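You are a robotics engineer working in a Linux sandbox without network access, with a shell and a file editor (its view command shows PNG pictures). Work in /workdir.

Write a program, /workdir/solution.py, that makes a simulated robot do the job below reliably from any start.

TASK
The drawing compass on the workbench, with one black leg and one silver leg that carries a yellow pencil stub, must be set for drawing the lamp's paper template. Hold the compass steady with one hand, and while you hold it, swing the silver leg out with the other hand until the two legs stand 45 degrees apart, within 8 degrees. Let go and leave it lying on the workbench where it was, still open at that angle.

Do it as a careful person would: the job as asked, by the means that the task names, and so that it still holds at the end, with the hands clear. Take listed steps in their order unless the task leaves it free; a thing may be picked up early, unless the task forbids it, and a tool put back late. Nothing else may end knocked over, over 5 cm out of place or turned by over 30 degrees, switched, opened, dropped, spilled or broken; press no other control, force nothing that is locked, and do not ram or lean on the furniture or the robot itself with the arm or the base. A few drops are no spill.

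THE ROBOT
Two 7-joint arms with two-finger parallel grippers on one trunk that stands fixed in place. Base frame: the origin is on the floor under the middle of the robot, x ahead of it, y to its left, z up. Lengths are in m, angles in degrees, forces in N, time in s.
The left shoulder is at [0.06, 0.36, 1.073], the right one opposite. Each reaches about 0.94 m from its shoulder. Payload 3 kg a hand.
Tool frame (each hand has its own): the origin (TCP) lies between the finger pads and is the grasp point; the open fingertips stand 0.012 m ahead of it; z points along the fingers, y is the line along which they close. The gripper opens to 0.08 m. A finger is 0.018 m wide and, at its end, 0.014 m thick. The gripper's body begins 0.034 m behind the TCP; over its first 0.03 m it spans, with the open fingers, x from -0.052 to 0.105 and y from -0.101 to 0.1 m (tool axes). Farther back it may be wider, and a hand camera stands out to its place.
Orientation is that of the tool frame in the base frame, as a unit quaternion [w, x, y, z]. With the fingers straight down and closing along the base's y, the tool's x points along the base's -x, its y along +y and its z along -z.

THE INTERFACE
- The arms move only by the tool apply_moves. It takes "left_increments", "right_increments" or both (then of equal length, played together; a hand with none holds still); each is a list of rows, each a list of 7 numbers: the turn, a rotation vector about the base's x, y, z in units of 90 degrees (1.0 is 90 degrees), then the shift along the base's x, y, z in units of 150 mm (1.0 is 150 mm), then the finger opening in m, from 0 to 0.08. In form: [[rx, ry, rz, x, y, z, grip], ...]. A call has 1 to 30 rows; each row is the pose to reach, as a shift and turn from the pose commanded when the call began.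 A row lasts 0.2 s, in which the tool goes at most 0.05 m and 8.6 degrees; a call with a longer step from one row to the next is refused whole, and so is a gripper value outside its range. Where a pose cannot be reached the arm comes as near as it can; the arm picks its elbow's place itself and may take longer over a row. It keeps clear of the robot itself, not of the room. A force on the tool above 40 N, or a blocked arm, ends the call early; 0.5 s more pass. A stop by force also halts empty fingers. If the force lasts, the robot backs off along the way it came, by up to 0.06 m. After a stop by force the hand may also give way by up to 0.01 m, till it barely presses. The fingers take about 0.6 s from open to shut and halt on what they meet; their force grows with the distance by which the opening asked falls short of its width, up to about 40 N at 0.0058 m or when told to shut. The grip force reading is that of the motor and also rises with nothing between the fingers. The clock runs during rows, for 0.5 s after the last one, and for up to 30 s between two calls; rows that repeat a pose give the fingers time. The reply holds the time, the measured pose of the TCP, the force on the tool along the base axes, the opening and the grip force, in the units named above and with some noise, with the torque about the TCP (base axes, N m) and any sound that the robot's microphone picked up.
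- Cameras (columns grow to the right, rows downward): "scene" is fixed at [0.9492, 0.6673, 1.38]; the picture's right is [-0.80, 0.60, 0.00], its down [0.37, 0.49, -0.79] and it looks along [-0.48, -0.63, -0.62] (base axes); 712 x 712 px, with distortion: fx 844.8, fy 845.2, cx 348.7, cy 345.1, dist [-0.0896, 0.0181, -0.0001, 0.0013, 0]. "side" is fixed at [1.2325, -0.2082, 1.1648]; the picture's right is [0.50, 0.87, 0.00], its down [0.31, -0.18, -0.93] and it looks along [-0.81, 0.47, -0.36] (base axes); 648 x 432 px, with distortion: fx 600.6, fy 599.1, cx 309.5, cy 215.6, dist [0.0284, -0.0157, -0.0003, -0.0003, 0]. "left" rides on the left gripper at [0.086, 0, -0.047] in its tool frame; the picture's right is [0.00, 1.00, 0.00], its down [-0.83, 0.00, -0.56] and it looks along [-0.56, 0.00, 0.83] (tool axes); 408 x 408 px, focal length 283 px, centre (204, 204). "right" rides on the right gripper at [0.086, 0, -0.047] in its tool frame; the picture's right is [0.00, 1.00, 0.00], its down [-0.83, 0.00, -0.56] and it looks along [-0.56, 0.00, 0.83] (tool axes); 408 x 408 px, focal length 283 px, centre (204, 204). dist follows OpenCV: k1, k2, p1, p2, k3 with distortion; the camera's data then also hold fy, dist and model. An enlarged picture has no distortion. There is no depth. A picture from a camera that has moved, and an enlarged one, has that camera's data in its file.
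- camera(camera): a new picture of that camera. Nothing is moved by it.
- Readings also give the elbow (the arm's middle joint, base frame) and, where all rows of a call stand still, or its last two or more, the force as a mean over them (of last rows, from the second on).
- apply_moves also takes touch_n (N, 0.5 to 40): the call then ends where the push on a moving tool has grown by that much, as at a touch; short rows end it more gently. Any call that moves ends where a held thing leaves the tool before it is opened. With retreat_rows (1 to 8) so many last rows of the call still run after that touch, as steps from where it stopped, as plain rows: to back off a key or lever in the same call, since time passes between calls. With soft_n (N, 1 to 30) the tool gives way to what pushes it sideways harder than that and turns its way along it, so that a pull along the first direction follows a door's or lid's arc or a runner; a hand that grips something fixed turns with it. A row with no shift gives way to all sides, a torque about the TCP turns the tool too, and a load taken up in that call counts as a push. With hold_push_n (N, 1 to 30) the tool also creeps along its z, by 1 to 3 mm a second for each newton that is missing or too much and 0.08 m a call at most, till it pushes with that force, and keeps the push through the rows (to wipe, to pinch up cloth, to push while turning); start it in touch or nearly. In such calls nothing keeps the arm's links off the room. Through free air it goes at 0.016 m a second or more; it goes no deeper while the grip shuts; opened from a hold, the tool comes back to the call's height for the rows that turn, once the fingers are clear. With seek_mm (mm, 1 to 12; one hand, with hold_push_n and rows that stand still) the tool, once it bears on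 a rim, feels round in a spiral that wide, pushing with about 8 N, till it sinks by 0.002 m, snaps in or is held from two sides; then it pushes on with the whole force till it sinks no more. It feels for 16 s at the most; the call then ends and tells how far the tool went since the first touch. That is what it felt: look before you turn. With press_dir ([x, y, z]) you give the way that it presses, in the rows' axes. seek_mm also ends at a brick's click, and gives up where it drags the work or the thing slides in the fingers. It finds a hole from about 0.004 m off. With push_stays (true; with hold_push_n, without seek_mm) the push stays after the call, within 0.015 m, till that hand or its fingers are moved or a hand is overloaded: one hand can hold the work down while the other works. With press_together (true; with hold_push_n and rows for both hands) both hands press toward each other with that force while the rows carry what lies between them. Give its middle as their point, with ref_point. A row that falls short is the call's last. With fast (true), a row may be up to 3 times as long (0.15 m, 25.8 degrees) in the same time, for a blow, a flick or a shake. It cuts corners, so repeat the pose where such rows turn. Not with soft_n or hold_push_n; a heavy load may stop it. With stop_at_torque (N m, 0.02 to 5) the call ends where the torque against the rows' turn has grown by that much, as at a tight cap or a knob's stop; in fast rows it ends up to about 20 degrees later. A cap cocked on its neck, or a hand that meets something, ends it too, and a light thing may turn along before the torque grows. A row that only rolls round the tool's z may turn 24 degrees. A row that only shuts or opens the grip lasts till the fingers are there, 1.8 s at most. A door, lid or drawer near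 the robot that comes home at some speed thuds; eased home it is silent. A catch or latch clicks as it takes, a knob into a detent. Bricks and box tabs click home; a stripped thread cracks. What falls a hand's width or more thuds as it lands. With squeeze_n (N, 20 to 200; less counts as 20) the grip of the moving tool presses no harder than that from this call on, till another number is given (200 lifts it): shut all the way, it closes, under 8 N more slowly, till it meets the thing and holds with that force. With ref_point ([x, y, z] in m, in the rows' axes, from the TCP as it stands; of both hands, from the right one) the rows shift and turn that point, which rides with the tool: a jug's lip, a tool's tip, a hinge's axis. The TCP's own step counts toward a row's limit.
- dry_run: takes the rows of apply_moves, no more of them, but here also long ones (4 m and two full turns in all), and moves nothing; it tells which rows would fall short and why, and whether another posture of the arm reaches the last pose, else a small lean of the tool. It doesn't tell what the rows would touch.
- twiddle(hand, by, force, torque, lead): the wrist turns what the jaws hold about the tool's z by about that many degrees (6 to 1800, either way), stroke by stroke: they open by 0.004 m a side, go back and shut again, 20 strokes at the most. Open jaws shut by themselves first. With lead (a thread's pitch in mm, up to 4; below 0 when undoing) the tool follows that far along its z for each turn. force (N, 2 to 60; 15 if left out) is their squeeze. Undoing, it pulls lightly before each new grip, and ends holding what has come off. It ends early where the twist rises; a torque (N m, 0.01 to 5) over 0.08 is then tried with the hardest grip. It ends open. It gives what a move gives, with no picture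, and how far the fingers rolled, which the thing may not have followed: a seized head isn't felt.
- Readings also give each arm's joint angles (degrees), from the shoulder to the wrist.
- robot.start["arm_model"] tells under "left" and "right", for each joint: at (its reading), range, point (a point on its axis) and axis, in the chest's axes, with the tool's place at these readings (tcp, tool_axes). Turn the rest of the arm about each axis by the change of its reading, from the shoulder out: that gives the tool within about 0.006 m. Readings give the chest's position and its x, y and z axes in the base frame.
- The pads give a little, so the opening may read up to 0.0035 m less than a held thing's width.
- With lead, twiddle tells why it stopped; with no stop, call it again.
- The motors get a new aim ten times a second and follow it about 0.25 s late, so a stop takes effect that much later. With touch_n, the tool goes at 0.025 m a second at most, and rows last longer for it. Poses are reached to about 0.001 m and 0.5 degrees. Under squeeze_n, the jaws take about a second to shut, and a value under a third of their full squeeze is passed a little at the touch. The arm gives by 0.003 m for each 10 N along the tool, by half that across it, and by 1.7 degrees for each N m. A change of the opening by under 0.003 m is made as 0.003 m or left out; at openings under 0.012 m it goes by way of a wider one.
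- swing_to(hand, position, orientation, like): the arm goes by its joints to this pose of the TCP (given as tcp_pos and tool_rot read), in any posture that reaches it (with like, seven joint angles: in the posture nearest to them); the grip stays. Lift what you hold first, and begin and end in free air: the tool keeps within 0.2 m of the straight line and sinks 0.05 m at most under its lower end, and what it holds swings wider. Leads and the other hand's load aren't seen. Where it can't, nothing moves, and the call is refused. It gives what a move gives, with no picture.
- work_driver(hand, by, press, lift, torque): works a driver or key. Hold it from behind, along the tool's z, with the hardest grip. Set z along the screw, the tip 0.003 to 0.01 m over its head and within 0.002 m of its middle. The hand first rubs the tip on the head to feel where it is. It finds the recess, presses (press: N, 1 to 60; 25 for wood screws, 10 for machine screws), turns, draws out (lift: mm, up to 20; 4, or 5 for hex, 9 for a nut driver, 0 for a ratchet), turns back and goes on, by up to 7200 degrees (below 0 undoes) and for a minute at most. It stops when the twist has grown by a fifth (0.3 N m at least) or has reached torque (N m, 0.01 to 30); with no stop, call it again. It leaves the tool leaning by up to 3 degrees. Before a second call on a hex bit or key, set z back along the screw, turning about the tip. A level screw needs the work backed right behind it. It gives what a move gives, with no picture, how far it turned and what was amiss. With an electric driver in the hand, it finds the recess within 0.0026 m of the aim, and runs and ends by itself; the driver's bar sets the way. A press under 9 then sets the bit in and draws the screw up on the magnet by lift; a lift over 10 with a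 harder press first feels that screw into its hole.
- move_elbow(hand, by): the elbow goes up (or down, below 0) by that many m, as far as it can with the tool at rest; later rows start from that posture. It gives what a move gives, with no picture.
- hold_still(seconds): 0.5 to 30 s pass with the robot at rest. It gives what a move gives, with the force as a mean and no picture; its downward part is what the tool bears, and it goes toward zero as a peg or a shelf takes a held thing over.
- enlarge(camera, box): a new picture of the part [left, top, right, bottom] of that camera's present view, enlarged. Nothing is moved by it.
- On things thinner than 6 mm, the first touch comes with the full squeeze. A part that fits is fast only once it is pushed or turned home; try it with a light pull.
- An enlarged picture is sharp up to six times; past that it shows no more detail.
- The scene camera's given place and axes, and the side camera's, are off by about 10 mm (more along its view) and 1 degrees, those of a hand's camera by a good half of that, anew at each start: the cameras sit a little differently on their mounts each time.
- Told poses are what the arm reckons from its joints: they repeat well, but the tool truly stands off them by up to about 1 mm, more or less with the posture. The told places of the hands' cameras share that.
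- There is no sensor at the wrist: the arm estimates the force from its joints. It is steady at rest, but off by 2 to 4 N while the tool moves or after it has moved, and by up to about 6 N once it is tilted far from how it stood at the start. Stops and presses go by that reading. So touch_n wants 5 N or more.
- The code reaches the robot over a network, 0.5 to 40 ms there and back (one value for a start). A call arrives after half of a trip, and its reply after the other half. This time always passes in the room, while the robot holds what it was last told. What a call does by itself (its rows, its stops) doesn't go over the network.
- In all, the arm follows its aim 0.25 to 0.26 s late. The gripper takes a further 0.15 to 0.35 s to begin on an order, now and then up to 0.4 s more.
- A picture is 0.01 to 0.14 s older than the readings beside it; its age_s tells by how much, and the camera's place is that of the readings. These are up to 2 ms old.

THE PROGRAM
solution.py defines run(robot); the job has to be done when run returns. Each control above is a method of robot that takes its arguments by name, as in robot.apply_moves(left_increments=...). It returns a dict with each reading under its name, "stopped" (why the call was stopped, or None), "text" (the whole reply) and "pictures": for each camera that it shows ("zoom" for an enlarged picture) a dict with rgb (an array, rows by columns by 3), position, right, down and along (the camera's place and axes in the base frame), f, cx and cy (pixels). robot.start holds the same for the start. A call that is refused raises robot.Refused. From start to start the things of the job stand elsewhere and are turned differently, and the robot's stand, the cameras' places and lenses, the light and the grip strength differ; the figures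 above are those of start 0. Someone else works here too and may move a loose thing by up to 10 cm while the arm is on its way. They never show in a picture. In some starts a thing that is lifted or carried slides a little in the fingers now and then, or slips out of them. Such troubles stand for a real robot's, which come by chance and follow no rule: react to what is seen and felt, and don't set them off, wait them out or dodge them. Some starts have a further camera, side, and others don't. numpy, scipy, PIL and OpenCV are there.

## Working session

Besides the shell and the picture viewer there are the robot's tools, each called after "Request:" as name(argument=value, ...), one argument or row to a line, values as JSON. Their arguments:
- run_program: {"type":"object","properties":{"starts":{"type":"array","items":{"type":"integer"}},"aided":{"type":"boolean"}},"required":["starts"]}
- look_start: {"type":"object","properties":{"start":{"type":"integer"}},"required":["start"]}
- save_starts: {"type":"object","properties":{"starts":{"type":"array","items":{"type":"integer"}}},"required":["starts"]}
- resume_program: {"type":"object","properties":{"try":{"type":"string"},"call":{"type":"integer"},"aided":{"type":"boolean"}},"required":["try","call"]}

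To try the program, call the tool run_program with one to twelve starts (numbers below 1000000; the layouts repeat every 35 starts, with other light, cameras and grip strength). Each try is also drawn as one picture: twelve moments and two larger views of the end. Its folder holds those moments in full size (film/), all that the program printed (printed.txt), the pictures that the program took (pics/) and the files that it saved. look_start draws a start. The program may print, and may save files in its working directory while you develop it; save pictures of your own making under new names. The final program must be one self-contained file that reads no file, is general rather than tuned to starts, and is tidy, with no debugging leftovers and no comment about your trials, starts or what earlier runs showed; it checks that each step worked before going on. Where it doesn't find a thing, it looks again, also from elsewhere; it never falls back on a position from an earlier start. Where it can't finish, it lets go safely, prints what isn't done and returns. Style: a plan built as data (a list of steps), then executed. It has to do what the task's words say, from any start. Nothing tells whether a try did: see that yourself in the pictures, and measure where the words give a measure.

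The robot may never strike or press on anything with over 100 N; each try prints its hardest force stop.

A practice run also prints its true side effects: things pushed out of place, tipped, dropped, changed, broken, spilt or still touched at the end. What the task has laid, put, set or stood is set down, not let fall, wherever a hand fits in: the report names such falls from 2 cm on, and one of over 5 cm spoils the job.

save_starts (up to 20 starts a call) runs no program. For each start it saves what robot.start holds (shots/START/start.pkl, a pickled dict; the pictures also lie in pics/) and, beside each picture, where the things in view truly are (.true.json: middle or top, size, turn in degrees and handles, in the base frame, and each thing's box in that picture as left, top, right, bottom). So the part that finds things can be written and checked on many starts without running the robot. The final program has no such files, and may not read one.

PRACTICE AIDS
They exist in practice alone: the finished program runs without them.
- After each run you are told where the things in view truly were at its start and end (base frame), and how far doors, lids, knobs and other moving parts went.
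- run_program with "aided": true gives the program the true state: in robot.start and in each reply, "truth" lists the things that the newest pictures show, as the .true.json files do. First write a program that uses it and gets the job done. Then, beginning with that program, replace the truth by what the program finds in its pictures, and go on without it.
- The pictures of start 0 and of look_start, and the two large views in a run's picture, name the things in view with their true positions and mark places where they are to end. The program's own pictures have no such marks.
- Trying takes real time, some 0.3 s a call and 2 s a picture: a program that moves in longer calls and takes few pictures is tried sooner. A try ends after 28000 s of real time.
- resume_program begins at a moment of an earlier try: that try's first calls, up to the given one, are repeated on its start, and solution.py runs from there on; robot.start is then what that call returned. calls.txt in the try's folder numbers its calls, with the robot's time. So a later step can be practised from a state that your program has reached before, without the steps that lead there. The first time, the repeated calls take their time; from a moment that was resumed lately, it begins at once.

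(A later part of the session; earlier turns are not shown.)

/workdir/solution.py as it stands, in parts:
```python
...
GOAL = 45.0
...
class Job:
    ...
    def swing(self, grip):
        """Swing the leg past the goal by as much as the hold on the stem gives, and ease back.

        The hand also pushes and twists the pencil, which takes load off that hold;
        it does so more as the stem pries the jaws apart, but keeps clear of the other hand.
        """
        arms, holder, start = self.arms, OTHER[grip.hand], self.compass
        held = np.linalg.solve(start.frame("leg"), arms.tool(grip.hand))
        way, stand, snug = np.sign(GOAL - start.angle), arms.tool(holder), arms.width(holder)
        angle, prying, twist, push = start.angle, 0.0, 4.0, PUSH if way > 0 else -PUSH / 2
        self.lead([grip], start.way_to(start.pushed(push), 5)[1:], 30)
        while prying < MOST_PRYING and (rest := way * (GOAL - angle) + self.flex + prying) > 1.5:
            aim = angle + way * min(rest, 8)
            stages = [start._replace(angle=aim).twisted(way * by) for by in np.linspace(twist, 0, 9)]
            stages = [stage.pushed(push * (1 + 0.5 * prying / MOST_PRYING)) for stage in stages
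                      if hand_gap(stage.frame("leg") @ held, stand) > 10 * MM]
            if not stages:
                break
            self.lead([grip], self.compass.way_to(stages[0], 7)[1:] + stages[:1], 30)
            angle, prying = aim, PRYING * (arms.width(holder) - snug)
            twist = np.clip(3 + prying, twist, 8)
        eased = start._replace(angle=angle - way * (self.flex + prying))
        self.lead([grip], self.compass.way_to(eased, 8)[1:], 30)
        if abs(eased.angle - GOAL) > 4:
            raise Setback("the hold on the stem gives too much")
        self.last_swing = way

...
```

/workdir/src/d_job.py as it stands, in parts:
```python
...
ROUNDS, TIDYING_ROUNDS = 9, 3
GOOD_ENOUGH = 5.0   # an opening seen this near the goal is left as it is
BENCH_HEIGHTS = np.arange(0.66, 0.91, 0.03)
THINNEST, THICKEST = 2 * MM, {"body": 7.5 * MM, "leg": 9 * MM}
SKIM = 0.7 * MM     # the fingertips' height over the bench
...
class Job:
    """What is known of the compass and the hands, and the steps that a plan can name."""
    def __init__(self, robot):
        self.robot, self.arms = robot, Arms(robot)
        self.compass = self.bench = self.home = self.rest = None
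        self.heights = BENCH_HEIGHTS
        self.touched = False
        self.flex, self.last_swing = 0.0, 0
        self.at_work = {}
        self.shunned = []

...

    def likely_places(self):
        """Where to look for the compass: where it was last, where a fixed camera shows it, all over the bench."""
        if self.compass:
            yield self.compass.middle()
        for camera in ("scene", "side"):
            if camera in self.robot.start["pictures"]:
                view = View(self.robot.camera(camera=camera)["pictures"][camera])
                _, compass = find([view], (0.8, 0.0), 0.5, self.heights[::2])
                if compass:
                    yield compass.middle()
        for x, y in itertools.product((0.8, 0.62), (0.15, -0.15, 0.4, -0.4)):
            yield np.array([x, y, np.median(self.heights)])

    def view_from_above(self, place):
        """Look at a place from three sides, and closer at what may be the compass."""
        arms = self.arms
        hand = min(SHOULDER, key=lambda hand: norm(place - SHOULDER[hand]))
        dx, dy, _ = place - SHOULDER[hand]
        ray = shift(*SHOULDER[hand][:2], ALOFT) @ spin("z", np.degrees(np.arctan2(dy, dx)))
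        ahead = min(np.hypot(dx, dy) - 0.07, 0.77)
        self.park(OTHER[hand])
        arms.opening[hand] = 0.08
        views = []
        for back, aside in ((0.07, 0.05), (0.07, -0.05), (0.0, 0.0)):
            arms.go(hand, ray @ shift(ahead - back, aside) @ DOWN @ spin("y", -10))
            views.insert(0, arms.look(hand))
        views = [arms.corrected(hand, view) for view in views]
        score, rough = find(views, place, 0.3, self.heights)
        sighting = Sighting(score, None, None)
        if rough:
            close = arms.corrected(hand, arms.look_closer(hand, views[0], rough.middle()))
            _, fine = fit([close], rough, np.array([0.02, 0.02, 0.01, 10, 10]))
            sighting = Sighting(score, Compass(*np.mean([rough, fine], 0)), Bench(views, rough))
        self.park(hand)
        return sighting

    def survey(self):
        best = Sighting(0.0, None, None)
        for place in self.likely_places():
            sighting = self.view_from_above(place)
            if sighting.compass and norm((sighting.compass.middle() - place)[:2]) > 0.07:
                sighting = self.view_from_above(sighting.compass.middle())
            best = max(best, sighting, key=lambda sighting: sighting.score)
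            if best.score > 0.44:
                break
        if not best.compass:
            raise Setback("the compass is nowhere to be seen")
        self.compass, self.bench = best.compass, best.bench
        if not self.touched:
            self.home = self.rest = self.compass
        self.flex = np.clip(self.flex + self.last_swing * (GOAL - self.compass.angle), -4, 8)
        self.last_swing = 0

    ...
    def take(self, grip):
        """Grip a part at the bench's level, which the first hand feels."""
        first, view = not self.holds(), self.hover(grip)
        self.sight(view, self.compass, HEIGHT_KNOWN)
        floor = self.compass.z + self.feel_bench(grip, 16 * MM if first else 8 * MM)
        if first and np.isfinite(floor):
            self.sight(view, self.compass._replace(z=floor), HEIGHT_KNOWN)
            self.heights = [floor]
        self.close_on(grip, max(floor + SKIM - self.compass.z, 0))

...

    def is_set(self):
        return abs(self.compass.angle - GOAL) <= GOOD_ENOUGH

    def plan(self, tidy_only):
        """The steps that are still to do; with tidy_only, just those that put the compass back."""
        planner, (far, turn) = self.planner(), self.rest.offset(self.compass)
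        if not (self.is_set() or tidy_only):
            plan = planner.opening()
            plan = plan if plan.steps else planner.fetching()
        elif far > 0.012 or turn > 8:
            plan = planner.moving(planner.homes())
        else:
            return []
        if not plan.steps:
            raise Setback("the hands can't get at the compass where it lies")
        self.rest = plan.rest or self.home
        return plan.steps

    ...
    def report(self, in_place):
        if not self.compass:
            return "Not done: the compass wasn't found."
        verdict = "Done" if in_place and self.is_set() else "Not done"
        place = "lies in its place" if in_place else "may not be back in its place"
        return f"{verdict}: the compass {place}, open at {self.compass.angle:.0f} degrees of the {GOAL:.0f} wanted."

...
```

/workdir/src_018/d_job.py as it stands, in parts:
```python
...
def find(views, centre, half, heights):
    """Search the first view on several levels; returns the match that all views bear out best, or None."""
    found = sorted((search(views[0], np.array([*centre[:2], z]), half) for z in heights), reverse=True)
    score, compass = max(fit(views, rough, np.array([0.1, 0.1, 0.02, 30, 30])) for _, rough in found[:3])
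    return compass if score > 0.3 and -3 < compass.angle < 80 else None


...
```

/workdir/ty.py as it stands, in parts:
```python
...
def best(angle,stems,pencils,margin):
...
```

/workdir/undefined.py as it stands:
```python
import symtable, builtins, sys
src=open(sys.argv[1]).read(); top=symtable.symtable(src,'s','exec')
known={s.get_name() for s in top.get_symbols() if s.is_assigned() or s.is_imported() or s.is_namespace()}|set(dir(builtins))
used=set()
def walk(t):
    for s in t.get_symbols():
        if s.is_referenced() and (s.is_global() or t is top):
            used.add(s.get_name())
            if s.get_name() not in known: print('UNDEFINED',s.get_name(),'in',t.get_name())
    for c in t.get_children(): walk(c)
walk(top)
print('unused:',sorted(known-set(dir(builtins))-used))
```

```bash
cd /workdir && grep -E "find|fit|survey|Setback|take |feel" runs/044_start620/dev.txt | cut -c1-170; grep -E -B3 -A3 "can't" runs/044_start653/dev.txt | cut -c1-330
```

```text
    find 1 0.73 [-2.8, 6.6, 26.8, -0.3, -0.3]
    find 3 0.61 [3.3, -3.3, 0.5, 1.4, 1.0]
    fit 1 score 0.87 guess [3.3, -3.3, 0.5, 1.4, 1.0] -> [2.9, -2.3, 1.8, 1.2, 0.2]
survey (0.817 -0.000 146 13) err [3.1, -2.8, 1.1, 1.3, 0.6] edge 0.632 0.03 inside 0.197 things 8937 t 48.3
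    fit 1 score 0.83 guess [3.1, -2.8, 1.1, 1.3, 0.6] -> [0.4, -2.6, 1.1, 0.9, -0.8]
    feel -0.9
    fit 1 score 0.82 guess [0.4, -2.6, 0.2, 0.9, -0.8] -> [-1.2, -2.4, 0.2, 1.1, -0.6]
  take l:leg:out19 pad=None F=1.0,0.0 t=64.9 w=0.006,0.08 g=28.9,0.1 Mz=0.0,-0.02 true=(0.820 -0.003 146 12) err=[-0.2, -0.5, 0.2, 0.1, -0.6]
    fit 1 score 0.59 guess [-0.3, -0.4, 0.2, -0.7, -0.6] -> [0.2, -0.2, 0.2, 0.8, -0.3]
    feel -0.3
  take r:body:out14 pad=[-1.6, 0.4] F=1.0,3.0 t=88.7 w=0.006,0.0055 g=29.5,29.3 Mz=0.06,-0.16 true=(0.715 -0.020 137 12) err=[-1.2, -0.2, 0.2, 0.8, -0.3]
    find 3 0.66 [-1.2, -8.1, -4.2, 0.5, 0.4]
    fit 1 score 0.75 guess [-1.2, -8.1, -4.2, 0.5, 0.4] -> [-1.8, -8.6, -6.8, 0.7, 0.4]
survey (0.820 -0.003 168 59) err [-1.5, -8.4, -5.5, 0.6, 0.4] edge 0.635 0.05 inside 0.217 things 9201 t 155.2
    fit 1 score 0.36 guess [-1.5, -8.4, -5.5, 0.6, 0.4] -> [-2.5, -8.0, -5.5, 2.3, -0.6]
    feel 5.6
    fit 1 score 0.8 guess [-2.5, -8.0, 0.1, 2.3, -0.6] -> [-2.9, -0.3, 0.1, 0.4, -0.4]
  take l:leg:out19 pad=None F=2.0,1.0 t=172.1 w=0.006,0.08 g=29.0,0.1 Mz=0.03,-0.05 true=(0.820 -0.011 168 59) err=[0.0, 0.4, 0.1, -0.6, -0.4]
    fit 1 score 0.65 guess [-0.7, 0.6, 0.1, -0.4, -0.4] -> [1.5, -0.2, 0.1, 1.2, 0.6]
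    feel -0.2
  take r:body:out19 pad=[-1.2, 0.2] F=2.0,4.0 t=199.2 w=0.006,0.0056 g=29.0,29.1 Mz=0.08,-0.11 true=(0.699 -0.022 138 59) err=[0.1, -0.1, 0.1, 1.2, 0.5]
    find 3 0.66 [3.1, -4.4, 0.0, 1.7, 1.4]
    fit 1 score 0.75 guess [3.1, -4.4, 0.0, 1.7, 1.4] -> [-1.7, -9.7, -9.4, 1.3, 0.3]
survey (0.819 0.001 160 52) err [0.7, -7.0, -4.7, 1.5, 0.8] edge 0.624 -0.03 inside 0.224 things 8094 t 260.7
    fit 1 score 0.56 guess [0.7, -7.0, -4.7, 1.5, 0.8] -> [-13.1, 9.9, -4.7, 0.8, -0.5]
Setback: the compass isn't where it should be.
    find 3 0.72 [-3.4, -4.7, -0.6, 1.0, -0.4]
    fit 1 score 0.94 guess [-3.4, -4.7, -0.6, 1.0, -0.4] -> [-3.0, -3.1, -1.0, 1.3, 0.0]
survey (0.822 -0.003 160 51) err [-3.2, -3.9, -0.8, 1.2, -0.2] edge 0.642 0.0 inside 0.208 things 10201 t 290.1
    fit 1 score 0.78 guess [-3.2, -3.9, -0.8, 1.2, -0.2] -> [-3.9, 1.8, -0.8, 0.6, -0.5]
    feel 1.1
    fit 1 score 0.84 guess [-3.5, 0.9, 0.3, 0.6, -0.5] -> [-1.9, -1.0, 0.3, 0.4, -0.8]
  take l:leg:out19 pad=None F=2.0,1.0 t=309.9 w=0.0059,0.08 g=28.5,0.1 Mz=0.21,-0.15 true=(0.819 -0.006 160 52) err=[-1.0, -0.6, 0.3, -0.6, -0.8]
    fit 1 score 0.65 guess [0.4, -0.5, 0.3, -0.8, -0.8] -> [0.2, -0.1, 0.3, 1.0, -0.1]
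    feel -0.6
  take r:body:out14 pad=[-1.3, 0.3] F=2.0,3.0 t=334.9 w=0.0059,0.0054 g=28.7,28.9 Mz=0.33,-0.18 true=(0.721 -0.003 131 52) err=[-0.5, 0.6, 0.3, 1.0, -0.1]
    find 3 0.65 [1.8, -5.2, -1.5, 1.4, 1.7]
    fit 1 score 0.75 guess [1.8, -5.2, -1.5, 1.4, 1.7] -> [-1.9, -8.8, -8.7, 0.8, 0.2]
survey (0.823 -0.001 163 53) err [-0.0, -7.0, -5.1, 1.1, 0.9] edge 0.633 0.03 inside 0.219 things 7922 t 389.4
    fit 1 score 0.43 guess [-0.0, -7.0, -5.1, 1.1, 0.9] -> [-1.3, -6.3, -5.1, -0.4, -3.3]
    feel 5.4
    fit 1 score 0.81 guess [-1.3, -6.3, 0.3, -0.4, -3.3] -> [-2.5, -0.1, 0.3, 0.0, -1.1]
  take l:leg:out19 pad=None F=1.0,1.0 t=406.0 w=0.006,0.0796 g=29.1,0.1 Mz=-0.01,-0.05 true=(0.823 -0.008 163 52) err=[-0.6, 0.6, 0.3, -1.0, -1.1]
    fit 1 score 0.64 guess [-0.7, 0.6, 0.3, -0.9, -1.1] -> [0.1, 0.1, 0.3, 1.3, -0.1]
    feel -0.6
  take r:body:out14 pad=[-0.6, 0.3] F=2.0,1.0 t=431.1 w=0.006,0.0054 g=28.7,29.3 Mz=-0.01,-0.2 true=(0.722 -0.021 134 52) err=[0.1, 0.1, 0.3, 1.3, -0.1]
    find 3 0.67 [2.7, -4.5, -0.0, 1.7, 1.4]
    fit 1 score 0.73 guess [2.7, -4.5, -0.0, 1.7, 1.4] -> [-1.4, -9.9, -8.9, 1.3, 0.2]
survey (0.818 0.002 159 53) err [0.7, -7.2, -4.5, 1.5, 0.8] edge 0.632 0.03 inside 0.215 things 9100 t 485.4
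    fit 1 score 0.61 guess [0.7, -7.2, -4.5, 1.5, 0.8] -> [-12.2, 8.8, -4.5, 0.7, -0.5]
Setback: the compass isn't where it should be.
    find 3 0.68 [-3.0, -5.2, 0.6, 1.0, -0.6]
    fit 1 score 0.94 guess [-3.0, -5.2, 0.6, 1.0, -0.6] -> [-3.3, -3.4, -1.3, 1.3, 0.1]
survey (0.820 -0.002 159 52) err [-3.2, -4.3, -0.3, 1.1, -0.2] edge 0.641 0.0 inside 0.209 things 9243 t 512.9
    fit 1 score 0.78 guess [-3.2, -4.3, -0.3, 1.1, -0.2] -> [-3.0, 0.1, -0.3, 1.0, -0.3]
    feel 0.6
    fit 1 score 0.79 guess [-3.0, 0.1, 0.3, 1.0, -0.3] -> [-2.5, -0.7, 0.3, 0.7, -0.8]
  take l:leg:out19 pad=None F=2.0,1.0 t=530.0 w=0.0059,0.08 g=29.2,0.0 Mz=0.16,-0.14 true=(0.818 -0.005 159 52) err=[-0.7, 0.1, 0.3, -0.3, -0.8]
    fit 1 score 0.69 guess [-0.6, 0.6, 0.3, -0.9, -0.8] -> [0.4, 0.0, 0.3, 1.1, 0.2]
    feel -0.4
  take r:body:out14 pad=[-1.2, 0.8] F=2.0,2.0 t=555.0 w=0.0059,0.0056 g=28.9,29.6 Mz=0.09,-0.18 true=(0.720 -0.001 130 52) err=[-0.4, 0.7, 0.3, 1.1, 0.1]
    find 3 0.66 [2.8, -5.2, -0.3, 1.4, 1.2]
    fit 1 score 0.71 guess [2.8, -5.2, -0.3, 1.4, 1.2] -> [-1.7, -9.8, -8.5, 1.0, 0.1]
survey (0.819 0.001 161 53) err [0.5, -7.5, -4.4, 1.2, 0.6] edge 0.634 0.03 inside 0.215 things 8672 t 609.1
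    fit 1 score 0.61 guess [0.5, -7.5, -4.4, 1.2, 0.6] -> [-10.7, 7.4, -4.4, 0.3, -0.8]
Setback: the compass isn't where it should be.
    find 3 0.71 [-3.3, -5.2, -0.5, 0.8, -0.4]
    fit 1 score 0.93 guess [-3.3, -5.2, -0.5, 0.8, -0.4] -> [-3.2, -3.8, -1.3, 1.0, 0.1]
survey (0.822 -0.003 161 52) err [-3.3, -4.5, -0.9, 0.9, -0.1] edge 0.645 0.0 inside 0.206 things 9840 t 637.4
    fit 1 score 0.78 guess [-3.3, -4.5, -0.9, 0.9, -0.1] -> [-4.9, 2.0, -0.9, 0.3, -0.7]
    feel 1.1
    fit 1 score 0.81 guess [-5.0, 1.9, 0.2, 1.3, -0.7] -> [-2.7, -0.3, 0.2, 1.4, -0.6]
  take l:leg:out19 pad=None F=2.0,0.0 t=657.3 w=0.0059,0.08 g=29.2,0.0 Mz=0.06,0.04 true=(0.821 -0.007 162 52) err=[1.1, 1.1, 0.2, -1.6, -0.6]
    fit 1 score 0.64 guess [0.9, 1.0, 0.2, -1.1, -0.6] -> [0.2, 0.4, 0.2, 1.0, -0.0]
    feel -0.3
  take r:body:out14 pad=[-1.3, 0.6] F=1.0,2.0 t=682.2 w=0.0058,0.0056 g=28.7,28.5 Mz=0.06,-0.18 true=(0.722 -0.003 132 52) err=[-1.3, 0.4, 0.2, 1.0, -0.1]
    find 3 0.66 [1.3, -5.6, -1.8, 1.5, 1.2]
    fit 1 score 0.73 guess [1.3, -5.6, -1.8, 1.5, 1.2] -> [-2.0, -9.2, -8.7, 0.9, 0.2]
survey (0.820 0.000 161 53) err [-0.3, -7.4, -5.2, 1.2, 0.7] edge 0.633 0.03 inside 0.217 things 7954 t 735.5
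    lead 47.2 pad=[-0.5, 0.2] F=9.0,13.0 t=100.6 w=0.0058,0.0055 g=28.2,28.8 Mz=0.11,-0.05 true=(0.718 -0.080 129 45) err=[2.6, 10.3, 0.8, 1.2, 2.0]
    lead 55.2 pad=[-0.6, -0.2] F=9.0,12.0 t=102.7 w=0.0058,0.0055 g=27.4,27.9 Mz=0.16,-0.04 true=(0.716 -0.081 130 53) err=[4.0, 9.6, 0.8, 0.2, 1.8]
   dry: left hand would fall short: row 3, 4, 5, 6, 7 (row 3: the arm is stretched; short by 0.005 m and 1.0 degrees; no clear posture reaches the last pose from here; it does with the tool turned by [-7.0, -27.0, 10.0] degrees about the base axes)
Setback: an arm can't make that move.
retreat [('leave', 'left'), ('leave', 'right')]
  leave left pad=[0.3, -0.5] F=2.0,2.0 t=113.1 w=0.0238,0.0055 g=0.0,28.1 Mz=-0.03,-0.01 true=(0.716 -0.076 130 54) err=[-4.5, 3.0, 0.8, 0.1, 1.4]
  leave right pad=None F=2.0,1.0 t=124.0 w=0.0238,0.0244 g=0.0,0.0 Mz=0.15,0.05 true=(0.716 -0.075 129 54) err=[-5.2, 2.2, 0.8, 1.1, 1.4]
```

```bash
cd /workdir && python3 - <<'EOF'
p='src/d_job.py'; s=open(p).read()
def rep(a,b):
    global s
    assert s.count(a)==1,(a,s.count(a))
    s=s.replace(a,b)
rep('''        self.compass = self.bench = self.home = self.rest = None
        self.heights = BENCH_HEIGHTS
''','''        self.compass = self.bench = self.floor = self.home = self.rest = None
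''')
rep('''    def likely_places(self):''','''    def heights(self):
        """The levels on which the compass may lie: just one, once the bench has been felt."""
        return [self.floor] if self.floor else BENCH_HEIGHTS

    def likely_places(self):''')
rep("self.heights[::2]","self.heights()[::2]")
rep("np.median(self.heights)","np.median(self.heights())")
rep("find(views, place, 0.3, self.heights)","find(views, place, 0.3, self.heights())")
rep("self.compass, self.bench = best.compass, best.bench","self.compass, self.bench = best.compass._replace(z=self.floor or best.compass.z), best.bench")
rep("            self.heights = [floor]\n","            self.floor = floor\n")
rep('''GOOD_ENOUGH = 5.0   # an opening seen this near the goal is left as it is
''','''GOOD_ENOUGH = 5.0   # an opening seen this near the goal is left as it is
TOLERANCE = 7.0     # what the task allows, less what a picture may be off
''')
rep('''    def is_set(self):
        return abs(self.compass.angle - GOAL) <= GOOD_ENOUGH

''','')
rep("if not (self.is_set() or tidy_only):","if abs(self.compass.angle - GOAL) > GOOD_ENOUGH and not tidy_only:")
rep('''"Done" if in_place and self.is_set() else "Not done"''','''"Done" if in_place and abs(self.compass.angle - GOAL) <= TOLERANCE else "Not done"''')
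open(p,'w').write(s)
EOF
grep -n "heights" src/d_job.py; sh mk.sh && cat >> solution.py <<'EOF'
_sw=Job.swing
def _sw2(j,grip):
    global GOAL
    if hasattr(j,'_once'): return _sw(j,grip)
    j._once=1; GOAL=55.0
    try: _sw(j,grip)
    finally: GOAL=45.0; j.last_swing=0
Job.swing=_sw2
EOF
python3 undefined.py solution.py
```

```text
158:    def heights(self):
169:                _, compass = find([view], (0.8, 0.0), 0.5, self.heights()[::2])
173:            yield np.array([x, y, np.median(self.heights())])
189:        score, rough = find(views, place, 0.3, self.heights())
unused: ['_', 'pinch']
```

Request:
run_program(
  starts=[604,620,642,653,461,614],
  aided=true,
)

```text
start 604: the program ran to its end; ended at 535 s after 287 calls; force stops 0; side effects: none; picture: runs/045_start604/film.png
truly, at the start (base frame, m): drawing compass middle [0.872, 0.078, 0.786], turned -39.0 degrees; compass leg middle [0.869, 0.049, 0.786], turned to 12.0 degrees (shut 0.0, open 75.0)
truly, at the end (base frame, m): drawing compass middle [0.879, 0.072, 0.786], turned -38.0 degrees; compass leg middle [0.832, 0.034, 0.786], turned to 49.0 degrees (shut 0.0, open 75.0)
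truly, parts that move: compass leg turns from 0 (shut) to 75 (open) degrees: 12 at the start, 12 to 56 on the way, 49 at the end
Setback: the hold on the stem gives too much.
Setback: the hold on the stem gives too much.
Setback: the hold on the stem gives too much.
Done: the compass lies in its place, open at 50 degrees of the 45 wanted.
cpu 68

start 620: the program ran to its end; ended at 432 s after 229 calls; force stops 0; side effects: none; picture: runs/045_start620/film.png
truly, at the start (base frame, m): drawing compass middle [0.819, -0.004, 0.786], turned 145.0 degrees; compass leg middle [0.82, 0.025, 0.786], turned to 12.0 degrees (shut 0.0, open 75.0)
truly, at the end (base frame, m): drawing compass middle [0.819, 0.003, 0.786], turned 149.0 degrees; compass leg middle [0.854, 0.047, 0.786], turned to 43.8 degrees (shut 0.0, open 75.0)
truly, parts that move: compass leg turns from 0 (shut) to 75 (open) degrees: 12 at the start, 12 to 58.1 on the way, 43.8 at the end
Setback: an arm can't make that move.
Setback: the hold on the stem gives too much.
Done: the compass lies in its place, open at 44 degrees of the 45 wanted.
cpu 51

start 642: the program ran to its end; ended at 226 s after 122 calls; force stops 0; side effects: none; picture: runs/045_start642/film.png
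truly, at the start (base frame, m): drawing compass middle [0.723, -0.108, 0.786], turned 7.0 degrees; compass leg middle [0.741, -0.13, 0.786], turned to 12.0 degrees (shut 0.0, open 75.0)
truly, at the end (base frame, m): drawing compass middle [0.728, -0.104, 0.786], turned 7.0 degrees; compass leg middle [0.723, -0.164, 0.786], turned to 48.3 degrees (shut 0.0, open 75.0)
truly, parts that move: compass leg turns from 0 (shut) to 75 (open) degrees: 12 at the start, 12 to 57.5 on the way, 48.3 at the end
Done: the compass lies in its place, open at 49 degrees of the 45 wanted.
cpu 34

start 653: the program ran to its end; ended at 305 s after 161 calls; force stops 0; side effects: none; picture: runs/045_start653/film.png
truly, at the start (base frame, m): drawing compass middle [0.756, -0.08, 0.786], turned 100.0 degrees; compass leg middle [0.777, -0.062, 0.786], turned to 12.0 degrees (shut 0.0, open 75.0); pipe lamp body middle [0.958, 0.31, 0.836], turned -114.0 degrees; small powder cup middle [0.973, 0.178, 0.796], turned -90.0 degrees
truly, at the end (base frame, m): drawing compass middle [0.757, -0.073, 0.786], turned 101.0 degrees; compass leg middle [0.816, -0.073, 0.786], turned to 47.0 degrees (shut 0.0, open 75.0)
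truly, parts that move: compass leg turns from 0 (shut) to 75 (open) degrees: 12 at the start, 12 to 56.6 on the way, 47 at the end; kitchen scale tare button slides from 0 (shut) to 2 (open) mm: -0 at the start, -0 to -0 on the way, -0 at the end
Setback: an arm can't make that move.
Done: the compass lies in its place, open at 47 degrees of the 45 wanted.
cpu 41

start 461: the program ran to its end; ended at 453 s after 237 calls; force stops 0; side effects: none; picture: runs/045_start461/film.png
truly, at the start (base frame, m): drawing compass middle [0.784, 0.172, 0.786], turned 157.0 degrees; compass leg middle [0.78, 0.2, 0.786], turned to 12.0 degrees (shut 0.0, open 75.0); teaspoon middle [0.93, -0.115, 0.787], turned -8.0 degrees; paper sheet middle [0.955, -0.35, 0.78], its own corners [[0.847, -0.203, 0.78], [0.853, -0.5, 0.78], [1.063, -0.497, 0.78], [1.057, -0.2, 0.78]], 100% lying open
truly, at the end (base frame, m): drawing compass middle [0.787, 0.176, 0.786], turned 161.0 degrees; compass leg middle [0.813, 0.225, 0.786], turned to 44.1 degrees (shut 0.0, open 75.0)
truly, parts that move: compass leg turns from 0 (shut) to 75 (open) degrees: 12 at the start, 12 to 57.3 on the way, 44.1 at the end; test lamp switch turns from -12 (shut) to 12 (open) degrees: -12 at the start, -12 to -12 on the way, -12 at the end
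Setback: the hold on the stem gives too much.
Done: the compass lies in its place, open at 44 degrees of the 45 wanted.
cpu 61

start 614: the program ran to its end; ended at 287 s after 166 calls; force stops 0; side effects: none; picture: runs/045_start614/film.png
truly, at the start (base frame, m): drawing compass middle [0.755, 0.136, 0.786], turned -49.0 degrees; compass leg middle [0.746, 0.109, 0.786], turned to 12.0 degrees (shut 0.0, open 75.0); teaspoon middle [0.93, -0.115, 0.787], turned -8.0 degrees
truly, at the end (base frame, m): drawing compass middle [0.758, 0.135, 0.786], turned -48.0 degrees; compass leg middle [0.712, 0.104, 0.786], turned to 43.5 degrees (shut 0.0, open 75.0)
truly, parts that move: compass leg turns from 0 (shut) to 75 (open) degrees: 12 at the start, 12 to 59.8 on the way, 43.5 at the end
Done: the compass lies in its place, open at 45 degrees of the 45 wanted.
cpu 42
```

```bash
cd /workdir && python3 sw.py '045_*'
```

```text
045_start461 g 28.7,29.0 pad [-1.0, 0.1] [-2.0, 0.6] pry H 1.4 M 1.4 F 18.0 yaw 6.0 move 12 ang 12.0 57.0 err [-2.0, 0.6, 0.5, 1.5, -0.2]
045_start461 g 28.6,29.1 pad [-0.9, 0.2] [-1.7, 0.6] pry H 1.4 M 2.9 F 8.0 yaw 11.0 move 15 ang 57.0 53.0 err [-1.7, 0.6, 0.7, 2.1, 0.4]
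045_start461 g 28.9,29.5 pad [-0.6, 0.9] [-0.7, 1.3] pry H 2.9 M 1.7 F 13.0 yaw 17.0 move 22 ang 54.0 51.0 err [-0.7, 1.3, 0.5, 2.5, 0.3]
045_start461 g 29.0,29.1 pad [-1.2, 0.5] [-1.1, 0.0] pry H 2.8 M 2.1 F 7.0 yaw 13.0 move 16 ang 52.0 44.0 err [-1.1, 0.0, -0.1, 0.8, -0.2]
     045_start461 Setback: the hold on the stem gives too much.
045_start604 g 28.3,28.2 pad [-2.5, -0.0] [-0.7, 0.1] pry H 1.2 M 2.4 F 15.0 yaw 6.0 move 9 ang 12.0 55.0 err [-0.7, 0.1, 0.5, 0.1, -0.5]
045_start604 g 27.5,28.3 pad [-2.5, 0.2] [-0.6, 0.6] pry H 2.6 M 2.4 F 9.0 yaw 13.0 move 14 ang 56.0 53.0 err [-0.6, 0.6, 0.6, 2.2, -0.7]
045_start604 g 27.9,27.4 pad [-1.0, -0.3] [-1.0, 0.8] pry H 2.6 M 1.6 F 11.0 yaw 12.0 move 14 ang 53.0 53.0 err [-1.0, 0.8, 0.5, 1.7, -0.6]
045_start604 g 27.7,28.0 pad [-3.4, -0.2] [-1.3, 0.8] pry H 2.6 M 1.8 F 10.0 yaw 12.0 move 14 ang 54.0 54.0 err [-1.3, 0.8, 0.6, 0.9, -1.9]
045_start604 g 28.3,27.9 pad [-1.1, -0.2] [-1.4, 0.1] pry H 2.6 M 2.6 F 7.0 yaw 14.0 move 15 ang 54.0 49.0 err [-1.4, 0.1, 0.4, 0.5, -1.1]
     045_start604 Setback: the hold on the stem gives too much.
     045_start604 Setback: the hold on the stem gives too much.
     045_start604 Setback: the hold on the stem gives too much.
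045_start614 g 34.2,33.5 pad [-1.5, -0.1] [-0.6, 0.2] pry H 0.0 M 0.2 F 14.0 yaw 2.0 move 6 ang 12.0 57.0 err [-0.6, 0.2, 0.2, -0.1, -0.4]
045_start614 g 34.3,33.9 pad [-0.9, -0.1] [-0.8, 0.1] pry H 0.2 M 1.4 F 7.0 yaw 2.0 move 4 ang 60.0 52.0 err [-0.8, 0.1, 0.2, 0.1, -3.0]
045_start614 g 34.1,33.8 pad [-1.5, 0.5] [-1.7, 0.0] pry H 0.0 M 0.5 F 6.0 yaw 2.0 move 4 ang 52.0 43.0 err [-1.7, 0.0, 0.3, 0.4, -1.0]
045_start620 g 28.9,29.0 pad [-0.9, 0.9] [-1.5, 0.8] pry H 1.4 M 1.1 F 17.0 yaw 6.0 move 9 ang 12.0 57.0 err [-1.5, 0.8, 0.4, 1.6, -0.2]
045_start620 g 29.2,28.5 pad [-1.0, 0.2] [-0.8, 1.3] pry H 0.3 M 2.0 F 9.0 yaw 8.0 move 10 ang 58.0 57.0 err [-0.8, 1.3, 0.1, 2.2, -0.8]
045_start620 g 28.5,28.6 pad [-0.5, 0.5] [-1.1, 0.9] pry H 2.8 M 4.0 F 11.0 yaw 15.0 move 18 ang 58.0 53.0 err [-1.1, 0.9, 0.3, 2.0, -0.3]
045_start620 g 28.9,29.2 pad [-1.4, -0.1] [-1.3, 0.5] pry H 2.6 M 2.9 F 6.0 yaw 11.0 move 13 ang 54.0 44.0 err [-1.3, 0.5, -0.4, 0.3, -0.1]
     045_start620 Setback: an arm can't make that move.
     045_start620 Setback: the hold on the stem gives too much.
045_start642 g 43.8,43.7 pad [-1.9, 0.1] [-1.2, -0.1] pry H 0.0 M 0.0 F 15.0 yaw 1.0 move 4 ang 12.0 57.0 err [-1.2, -0.1, 0.5, 0.5, 0.1]
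045_start642 g 43.9,44.2 pad [-1.7, 0.1] [-1.5, 0.1] pry H 0.0 M 0.6 F 7.0 yaw 3.0 move 3 ang 58.0 48.0 err [-1.5, 0.1, 0.3, 0.9, -0.1]
045_start653 g 27.3,27.9 pad [0.0, -0.2] [-0.3, -0.7] pry H 0.0 M 0.0 F 14.0 yaw 1.0 move 7 ang 12.0 54.0 err [-0.3, -0.7, 0.5, 0.2, -0.5]
045_start653 g 28.3,28.1 pad [-0.1, -0.9] [-0.2, -0.3] pry H 0.0 M 1.1 F 8.0 yaw 1.0 move 4 ang 57.0 50.0 err [-0.2, -0.3, 0.5, -0.1, -3.5]
045_start653 g 28.3,27.8 pad [-0.2, -0.6] [-0.8, 0.0] pry H 0.0 M 1.1 F 11.0 yaw 1.0 move 4 ang 53.0 47.0 err [-0.8, 0.0, 0.5, 0.1, -3.5]
     045_start653 Setback: an arm can't make that move.
```

```bash
cd /workdir && sed -i 's/PUSH if way > 0 else -PUSH \/ 2/PUSH/' solution.py && grep -n "angle, prying, twist, push" solution.py
```

```text
1187:        angle, prying, twist, push = start.angle, 0.0, 4.0, PUSH
```

Request:
run_program(
  starts=[604,620,461,614],
  aided=true,
)

```text
start 604: the program ran to its end; ended at 882 s after 484 calls; force stops 1, the hardest at 40 N; side effects: none; picture: runs/046_start604/film.png
truly, at the start (base frame, m): drawing compass middle [0.872, 0.078, 0.786], turned -39.0 degrees; compass leg middle [0.869, 0.049, 0.786], turned to 12.0 degrees (shut 0.0, open 75.0)
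truly, at the end (base frame, m): drawing compass middle [0.877, 0.073, 0.786], turned -38.0 degrees; compass leg middle [0.822, 0.035, 0.786], turned to 55.9 degrees (shut 0.0, open 75.0)
truly, parts that move: compass leg turns from 0 (shut) to 75 (open) degrees: 12 at the start, 11.9 to 55.9 on the way, 55.9 at the end
Setback: the hold on the stem gives too much.
Setback: the hold on the stem gives too much.
Setback: the hold on the stem gives too much.
Setback: a move ended early (stopped in row 2 (left hand): the force on the tool passed its limit at 40 N (the readings are from after the stop); the 
Setback while letting go: the left hand fell short.
Setback: an arm can't make that move.
Setback: the hold on the stem gives too much.
Setback: the hold on the stem gives too much.
Not done: the compass lies in its place, open at 57 degrees of the 45 wanted.
cpu 101

start 620: the program ran to its end; ended at 933 s after 496 calls; force stops 0; side effects: none; picture: runs/046_start620/film.png
truly, at the start (base frame, m): drawing compass middle [0.819, -0.004, 0.786], turned 145.0 degrees; compass leg middle [0.82, 0.025, 0.786], turned to 12.0 degrees (shut 0.0, open 75.0)
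truly, at the end (base frame, m): drawing compass middle [0.684, 0.047, 0.786], turned 110.0 degrees; compass leg middle [0.754, 0.046, 0.786], turned to 59.8 degrees (shut 0.0, open 75.0)
truly, parts that move: compass leg turns from 0 (shut) to 75 (open) degrees: 12 at the start, 12 to 59.9 on the way, 59.8 at the end
Setback: an arm can't make that move.
Setback: the hold on the stem gives too much.
Setback: the hold on the stem gives too much.
Setback: a move ended early (stopped in row 7 (left hand): the held thing left the tool; the commanded pose is now the measured one).
Setback: a move ended early (stopped in row 5 (left hand): the held thing left the tool; the commanded pose is now the measured one).
Setback: a move ended early (stopped in row 6 (left hand): the held thing left the tool; the commanded pose is now the measured one).
Setback: a move ended early (stopped in row 6 (left hand): the held thing left the tool; the commanded pose is now the measured one).
Setback: an arm can't make that move.
Setback: an arm can't make that move.
Setback: an arm can't make that move.
Not done: the compass may not be back in its place, open at 59 degrees of the 45 wanted.
cpu 108

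start 461: the program ran to its end; ended at 966 s after 520 calls; force stops 0; side effects: lamp body tipped; lamp body was pushed out of place; picture: runs/046_start461/film.png
truly, at the start (base frame, m): drawing compass middle [0.784, 0.172, 0.786], turned 157.0 degrees; compass leg middle [0.78, 0.2, 0.786], turned to 12.0 degrees (shut 0.0, open 75.0); teaspoon middle [0.93, -0.115, 0.787], turned -8.0 degrees; paper sheet middle [0.955, -0.35, 0.78], its own corners [[0.847, -0.203, 0.78], [0.853, -0.5, 0.78], [1.063, -0.497, 0.78], [1.057, -0.2, 0.78]], 100% lying open
truly, at the end (base frame, m): drawing compass middle [0.784, 0.166, 0.786], turned 158.0 degrees; compass leg middle [0.831, 0.218, 0.786], turned to 58.9 degrees (shut 0.0, open 75.0)
truly, parts that move: compass leg turns from 0 (shut) to 75 (open) degrees: 12 at the start, 12 to 58.9 on the way, 58.9 at the end; test lamp switch turns from -12 (shut) to 12 (open) degrees: -12 at the start, -12 to -12 on the way, -12 at the end
Setback: the hold on the stem gives too much.
Setback: the hold on the stem gives too much.
Setback: the hold on the stem gives too much.
Setback: a move ended early (stopped in row 8 (right hand): the held thing left the tool; the commanded pose is now the measured one).
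Setback: a move ended early (stopped in row 8 (left hand): the held thing left the tool; the commanded pose is now the measured one).
Setback: the hold on the stem gives too much.
Setback: the hold on the stem gives too much.
Setback: a move ended early (stopped in row 3 (left hand): the force on the tool changed by as much as was asked; the commanded pose now lies on the r
Not done: the compass lies in its place, open at 59 degrees of the 45 wanted.
cpu 119

start 614: the program ran to its end; ended at 294 s after 166 calls; force stops 0; side effects: none; picture: runs/046_start614/film.png
truly, at the start (base frame, m): drawing compass middle [0.755, 0.136, 0.786], turned -49.0 degrees; compass leg middle [0.746, 0.109, 0.786], turned to 12.0 degrees (shut 0.0, open 75.0); teaspoon middle [0.93, -0.115, 0.787], turned -8.0 degrees
truly, at the end (base frame, m): drawing compass middle [0.758, 0.135, 0.786], turned -48.0 degrees; compass leg middle [0.71, 0.104, 0.786], turned to 45.8 degrees (shut 0.0, open 75.0)
truly, parts that move: compass leg turns from 0 (shut) to 75 (open) degrees: 12 at the start, 12 to 60.7 on the way, 45.8 at the end
Done: the compass lies in its place, open at 47 degrees of the 45 wanted.
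cpu 50
```

```bash
cd /workdir && python3 sw.py '046_*'
```

```text
046_start461 g 29.0,29.3 pad [-1.2, 0.1] [-1.1, 0.1] pry H 1.4 M 1.4 F 17.0 yaw 6.0 move 10 ang 12.0 58.0 err [-1.1, 0.1, 0.6, 1.2, -0.4]
046_start461 g 28.6,29.1 pad [-1.6, 0.2] [-1.3, 0.9] pry H 4.2 M 2.5 F 12.0 yaw 18.0 move 25 ang 58.0 58.0 err [-1.3, 0.9, 0.5, 1.2, -0.0]
046_start461 g 28.8,29.0 pad [-0.7, 0.8] [-1.1, 1.0] pry H 3.2 M 3.2 F 13.0 yaw 16.0 move 22 ang 58.0 58.0 err [-1.1, 1.0, 0.6, 1.8, -0.5]
046_start461 g 29.3,29.0 pad [-1.4, 0.4] [-0.6, 1.4] pry H 0.0 M 1.7 F 17.0 yaw 8.0 move 14 ang 58.0 58.0 err [-0.6, 1.4, 0.5, 2.5, -0.2]
046_start461 g 29.0,28.7 pad [-1.3, 0.4] [-1.3, 1.3] pry H 4.2 M 2.5 F 13.0 yaw 19.0 move 28 ang 58.0 58.0 err [-1.3, 1.3, 0.7, 2.3, 0.5]
046_start461 g 29.1,29.1 pad [-1.4, -0.2] [-0.6, 0.8] pry H 2.4 M 2.1 F 17.0 yaw 13.0 move 18 ang 58.0 58.0 err [-0.6, 0.8, 0.0, 1.6, 0.0]
046_start461 g 29.1,28.9 pad [-2.0, 0.0] [-1.0, 0.3] pry H 2.4 M 2.5 F 18.0 yaw 12.0 move 18 ang 58.0 58.0 err [-1.0, 0.3, 0.0, 1.6, -0.4]
046_start461 g 29.3,28.9 pad [-1.0, 0.5] [-0.9, 0.2] pry H 3.2 M 2.9 F 15.0 yaw 14.0 move 21 ang 58.0 58.0 err [-0.9, 0.2, 0.0, 1.0, 0.0]
046_start461 g 28.9,29.2 pad [-1.8, 0.1] [-1.3, 1.2] pry H 2.8 M 2.1 F 13.0 yaw 14.0 move 21 ang 59.0 59.0 err [-1.3, 1.2, -0.2, 1.2, -6.9]
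     046_start461 Setback: the hold on the stem gives too much.
     046_start461 Setback: the hold on the stem gives too much.
     046_start461 Setback: the hold on the stem gives too much.
     046_start461 Setback: a move ended early (stopped in row 8 (right hand): the held thing left the tool; the commanded pose is now the measured one).
     046_start461 Setback: a move ended early (stopped in row 8 (left hand): the held thing left the tool; the commanded pose is now the measured one).
     046_start461 Setback: the hold on the stem gives too much.
     046_start461 Setback: the hold on the stem gives too much.
     046_start461 Setback: a move ended early (stopped in row 3 (left hand): the force on the tool changed by as much as was asked; the commanded pose now lies on the r
046_start604 g 28.3,28.2 pad [-1.8, -0.3] [-1.3, -0.0] pry H 1.2 M 2.4 F 16.0 yaw 6.0 move 9 ang 12.0 55.0 err [-1.3, -0.0, 0.5, -0.6, -0.1]
046_start604 g 27.8,28.6 pad [-1.4, 0.1] [-1.6, -0.1] pry H 3.8 M 2.0 F 17.0 yaw 17.0 move 26 ang 55.0 55.0 err [-1.6, -0.1, 0.5, 1.0, -0.4]
046_start604 g 28.3,27.8 pad [-1.4, 0.1] [-0.4, 1.1] pry H 2.8 M 2.8 F 21.0 yaw 14.0 move 22 ang 55.0 55.0 err [-0.4, 1.1, 0.2, 1.2, -0.3]
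046_start604 g 28.7,28.0 pad [-3.8, 0.4] [-0.8, 0.3] pry H 4.0 M 2.6 F 16.0 yaw 16.0 move 26 ang 55.0 55.0 err [-0.8, 0.3, 0.5, 0.5, -1.4]
046_start604 g 28.3,28.0 pad [-0.8, 0.2] [-0.5, 0.6] pry H 2.6 M 3.0 F 19.0 yaw 15.0 move 26 ang 55.0 55.0 err [-0.5, 0.6, 0.5, 1.2, -0.1]
046_start604 g 27.7,28.0 pad [-1.0, 0.5] [-0.5, 0.8] pry H 4.6 M 2.6 F 19.0 yaw 20.0 move 29 ang 56.0 56.0 err [-0.5, 0.8, 0.3, 2.1, -1.1]
046_start604 g 28.1,28.5 pad [-1.8, -0.0] [-1.5, 0.7] pry H 2.2 M 1.8 F 17.0 yaw 13.0 move 21 ang 56.0 56.0 err [-1.5, 0.7, 0.4, 1.6, -0.5]
046_start604 g 28.2,27.7 pad [-2.9, -0.3] [-0.6, 0.4] pry H 4.6 M 3.2 F 19.0 yaw 19.0 move 29 ang 56.0 55.0 err [-0.6, 0.4, 0.4, 1.5, 0.3]
046_start604 g 27.9,27.6 pad [-0.8, 0.4] [-0.6, 0.1] pry H 3.0 M 1.4 F 16.0 yaw 13.0 move 21 ang 56.0 56.0 err [-0.6, 0.1, 0.2, 0.5, -0.2]
     046_start604 Setback: the hold on the stem gives too much.
     046_start604 Setback: the hold on the stem gives too much.
     046_start604 Setback: the hold on the stem gives too much.
     046_start604 Setback: a move ended early (stopped in row 2 (left hand): the force on the tool passed its limit at 40 N (the readings are from after the stop); the 
     046_start604 Setback while letting go: the left hand fell short.
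     046_start604 Setback: an arm can't make that move.
     046_start604 Setback: the hold on the stem gives too much.
     046_start604 Setback: the hold on the stem gives too much.
046_start614 g 33.6,33.6 pad [-1.1, -0.1] [-1.7, -0.1] pry H 0.0 M 0.5 F 15.0 yaw 1.0 move 7 ang 12.0 58.0 err [-1.7, -0.1, 0.5, 0.0, -0.2]
046_start614 g 33.5,34.1 pad [-1.6, 0.4] [-0.9, 0.2] pry H 0.5 M 1.7 F 17.0 yaw 5.0 move 12 ang 61.0 54.0 err [-0.9, 0.2, 0.2, -0.2, -4.3]
046_start614 g 34.1,33.8 pad [-1.0, 0.4] [-1.3, 0.6] pry H 0.3 M 1.0 F 15.0 yaw 5.0 move 12 ang 54.0 46.0 err [-1.3, 0.6, 0.2, 0.6, -1.2]
046_start620 g 28.7,28.9 pad [-1.2, -0.2] [-1.4, -0.1] pry H 1.0 M 1.1 F 16.0 yaw 6.0 move 9 ang 12.0 57.0 err [-1.4, -0.1, 0.4, 0.1, -0.2]
046_start620 g 29.0,29.1 pad [-1.6, 0.3] [-0.7, 1.6] pry H 2.8 M 4.4 F 17.0 yaw 16.0 move 24 ang 57.0 57.0 err [-0.7, 1.6, 0.2, 2.4, -0.6]
046_start620 g 29.2,28.8 pad [-1.2, 0.8] [-1.5, 0.7] pry H 4.3 M 3.5 F 13.0 yaw 20.0 move 29 ang 57.0 57.0 err [-1.5, 0.7, 0.2, 2.1, 0.0]
046_start620 g 28.7,29.3 pad [-2.0, 0.2] [-0.9, -0.1] pry H 3.1 M 2.6 F 12.0 yaw 13.0 move 20 ang 57.0 57.0 err [-0.9, -0.1, -0.4, 0.5, -0.1]
046_start620 g 28.9,29.0 pad [-0.3, -0.2] [-0.4, 0.5] pry H 2.2 M 2.4 F 17.0 yaw 12.0 move 18 ang 58.0 58.0 err [-0.4, 0.5, -0.2, 1.3, 0.2]
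046_start620 g 29.3,29.3 pad [-0.9, 0.1] [-0.7, 1.0] pry H 2.3 M 1.5 F 18.0 yaw 12.0 move 19 ang 58.0 58.0 err [-0.7, 1.0, 0.0, 1.3, -1.0]
046_start620 g 29.2,29.0 pad [-0.7, 0.4] [-0.2, 0.9] pry H 2.3 M 1.4 F 17.0 yaw 12.0 move 18 ang 59.0 59.0 err [-0.2, 0.9, -0.2, 1.6, -0.9]
046_start620 g 29.0,29.1 pad [-3.2, 0.4] [-0.6, 0.5] pry H 2.3 M 1.8 F 16.0 yaw 12.0 move 18 ang 60.0 60.0 err [-0.6, 0.5, -0.3, 0.9, -0.6]
     046_start620 Setback: an arm can't make that move.
     046_start620 Setback: the hold on the stem gives too much.
     046_start620 Setback: the hold on the stem gives too much.
     046_start620 Setback: a move ended early (stopped in row 7 (left hand): the held thing left the tool; the commanded pose is now the measured one).
     046_start620 Setback: a move ended early (stopped in row 5 (left hand): the held thing left the tool; the commanded pose is now the measured one).
     046_start620 Setback: a move ended early (stopped in row 6 (left hand): the held thing left the tool; the commanded pose is now the measured one).
     046_start620 Setback: a move ended early (stopped in row 6 (left hand): the held thing left the tool; the commanded pose is now the measured one).
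     046_start620 Setback: an arm can't make that move.
     046_start620 Setback: an arm can't make that move.
     046_start620 Setback: an arm can't make that move.
```

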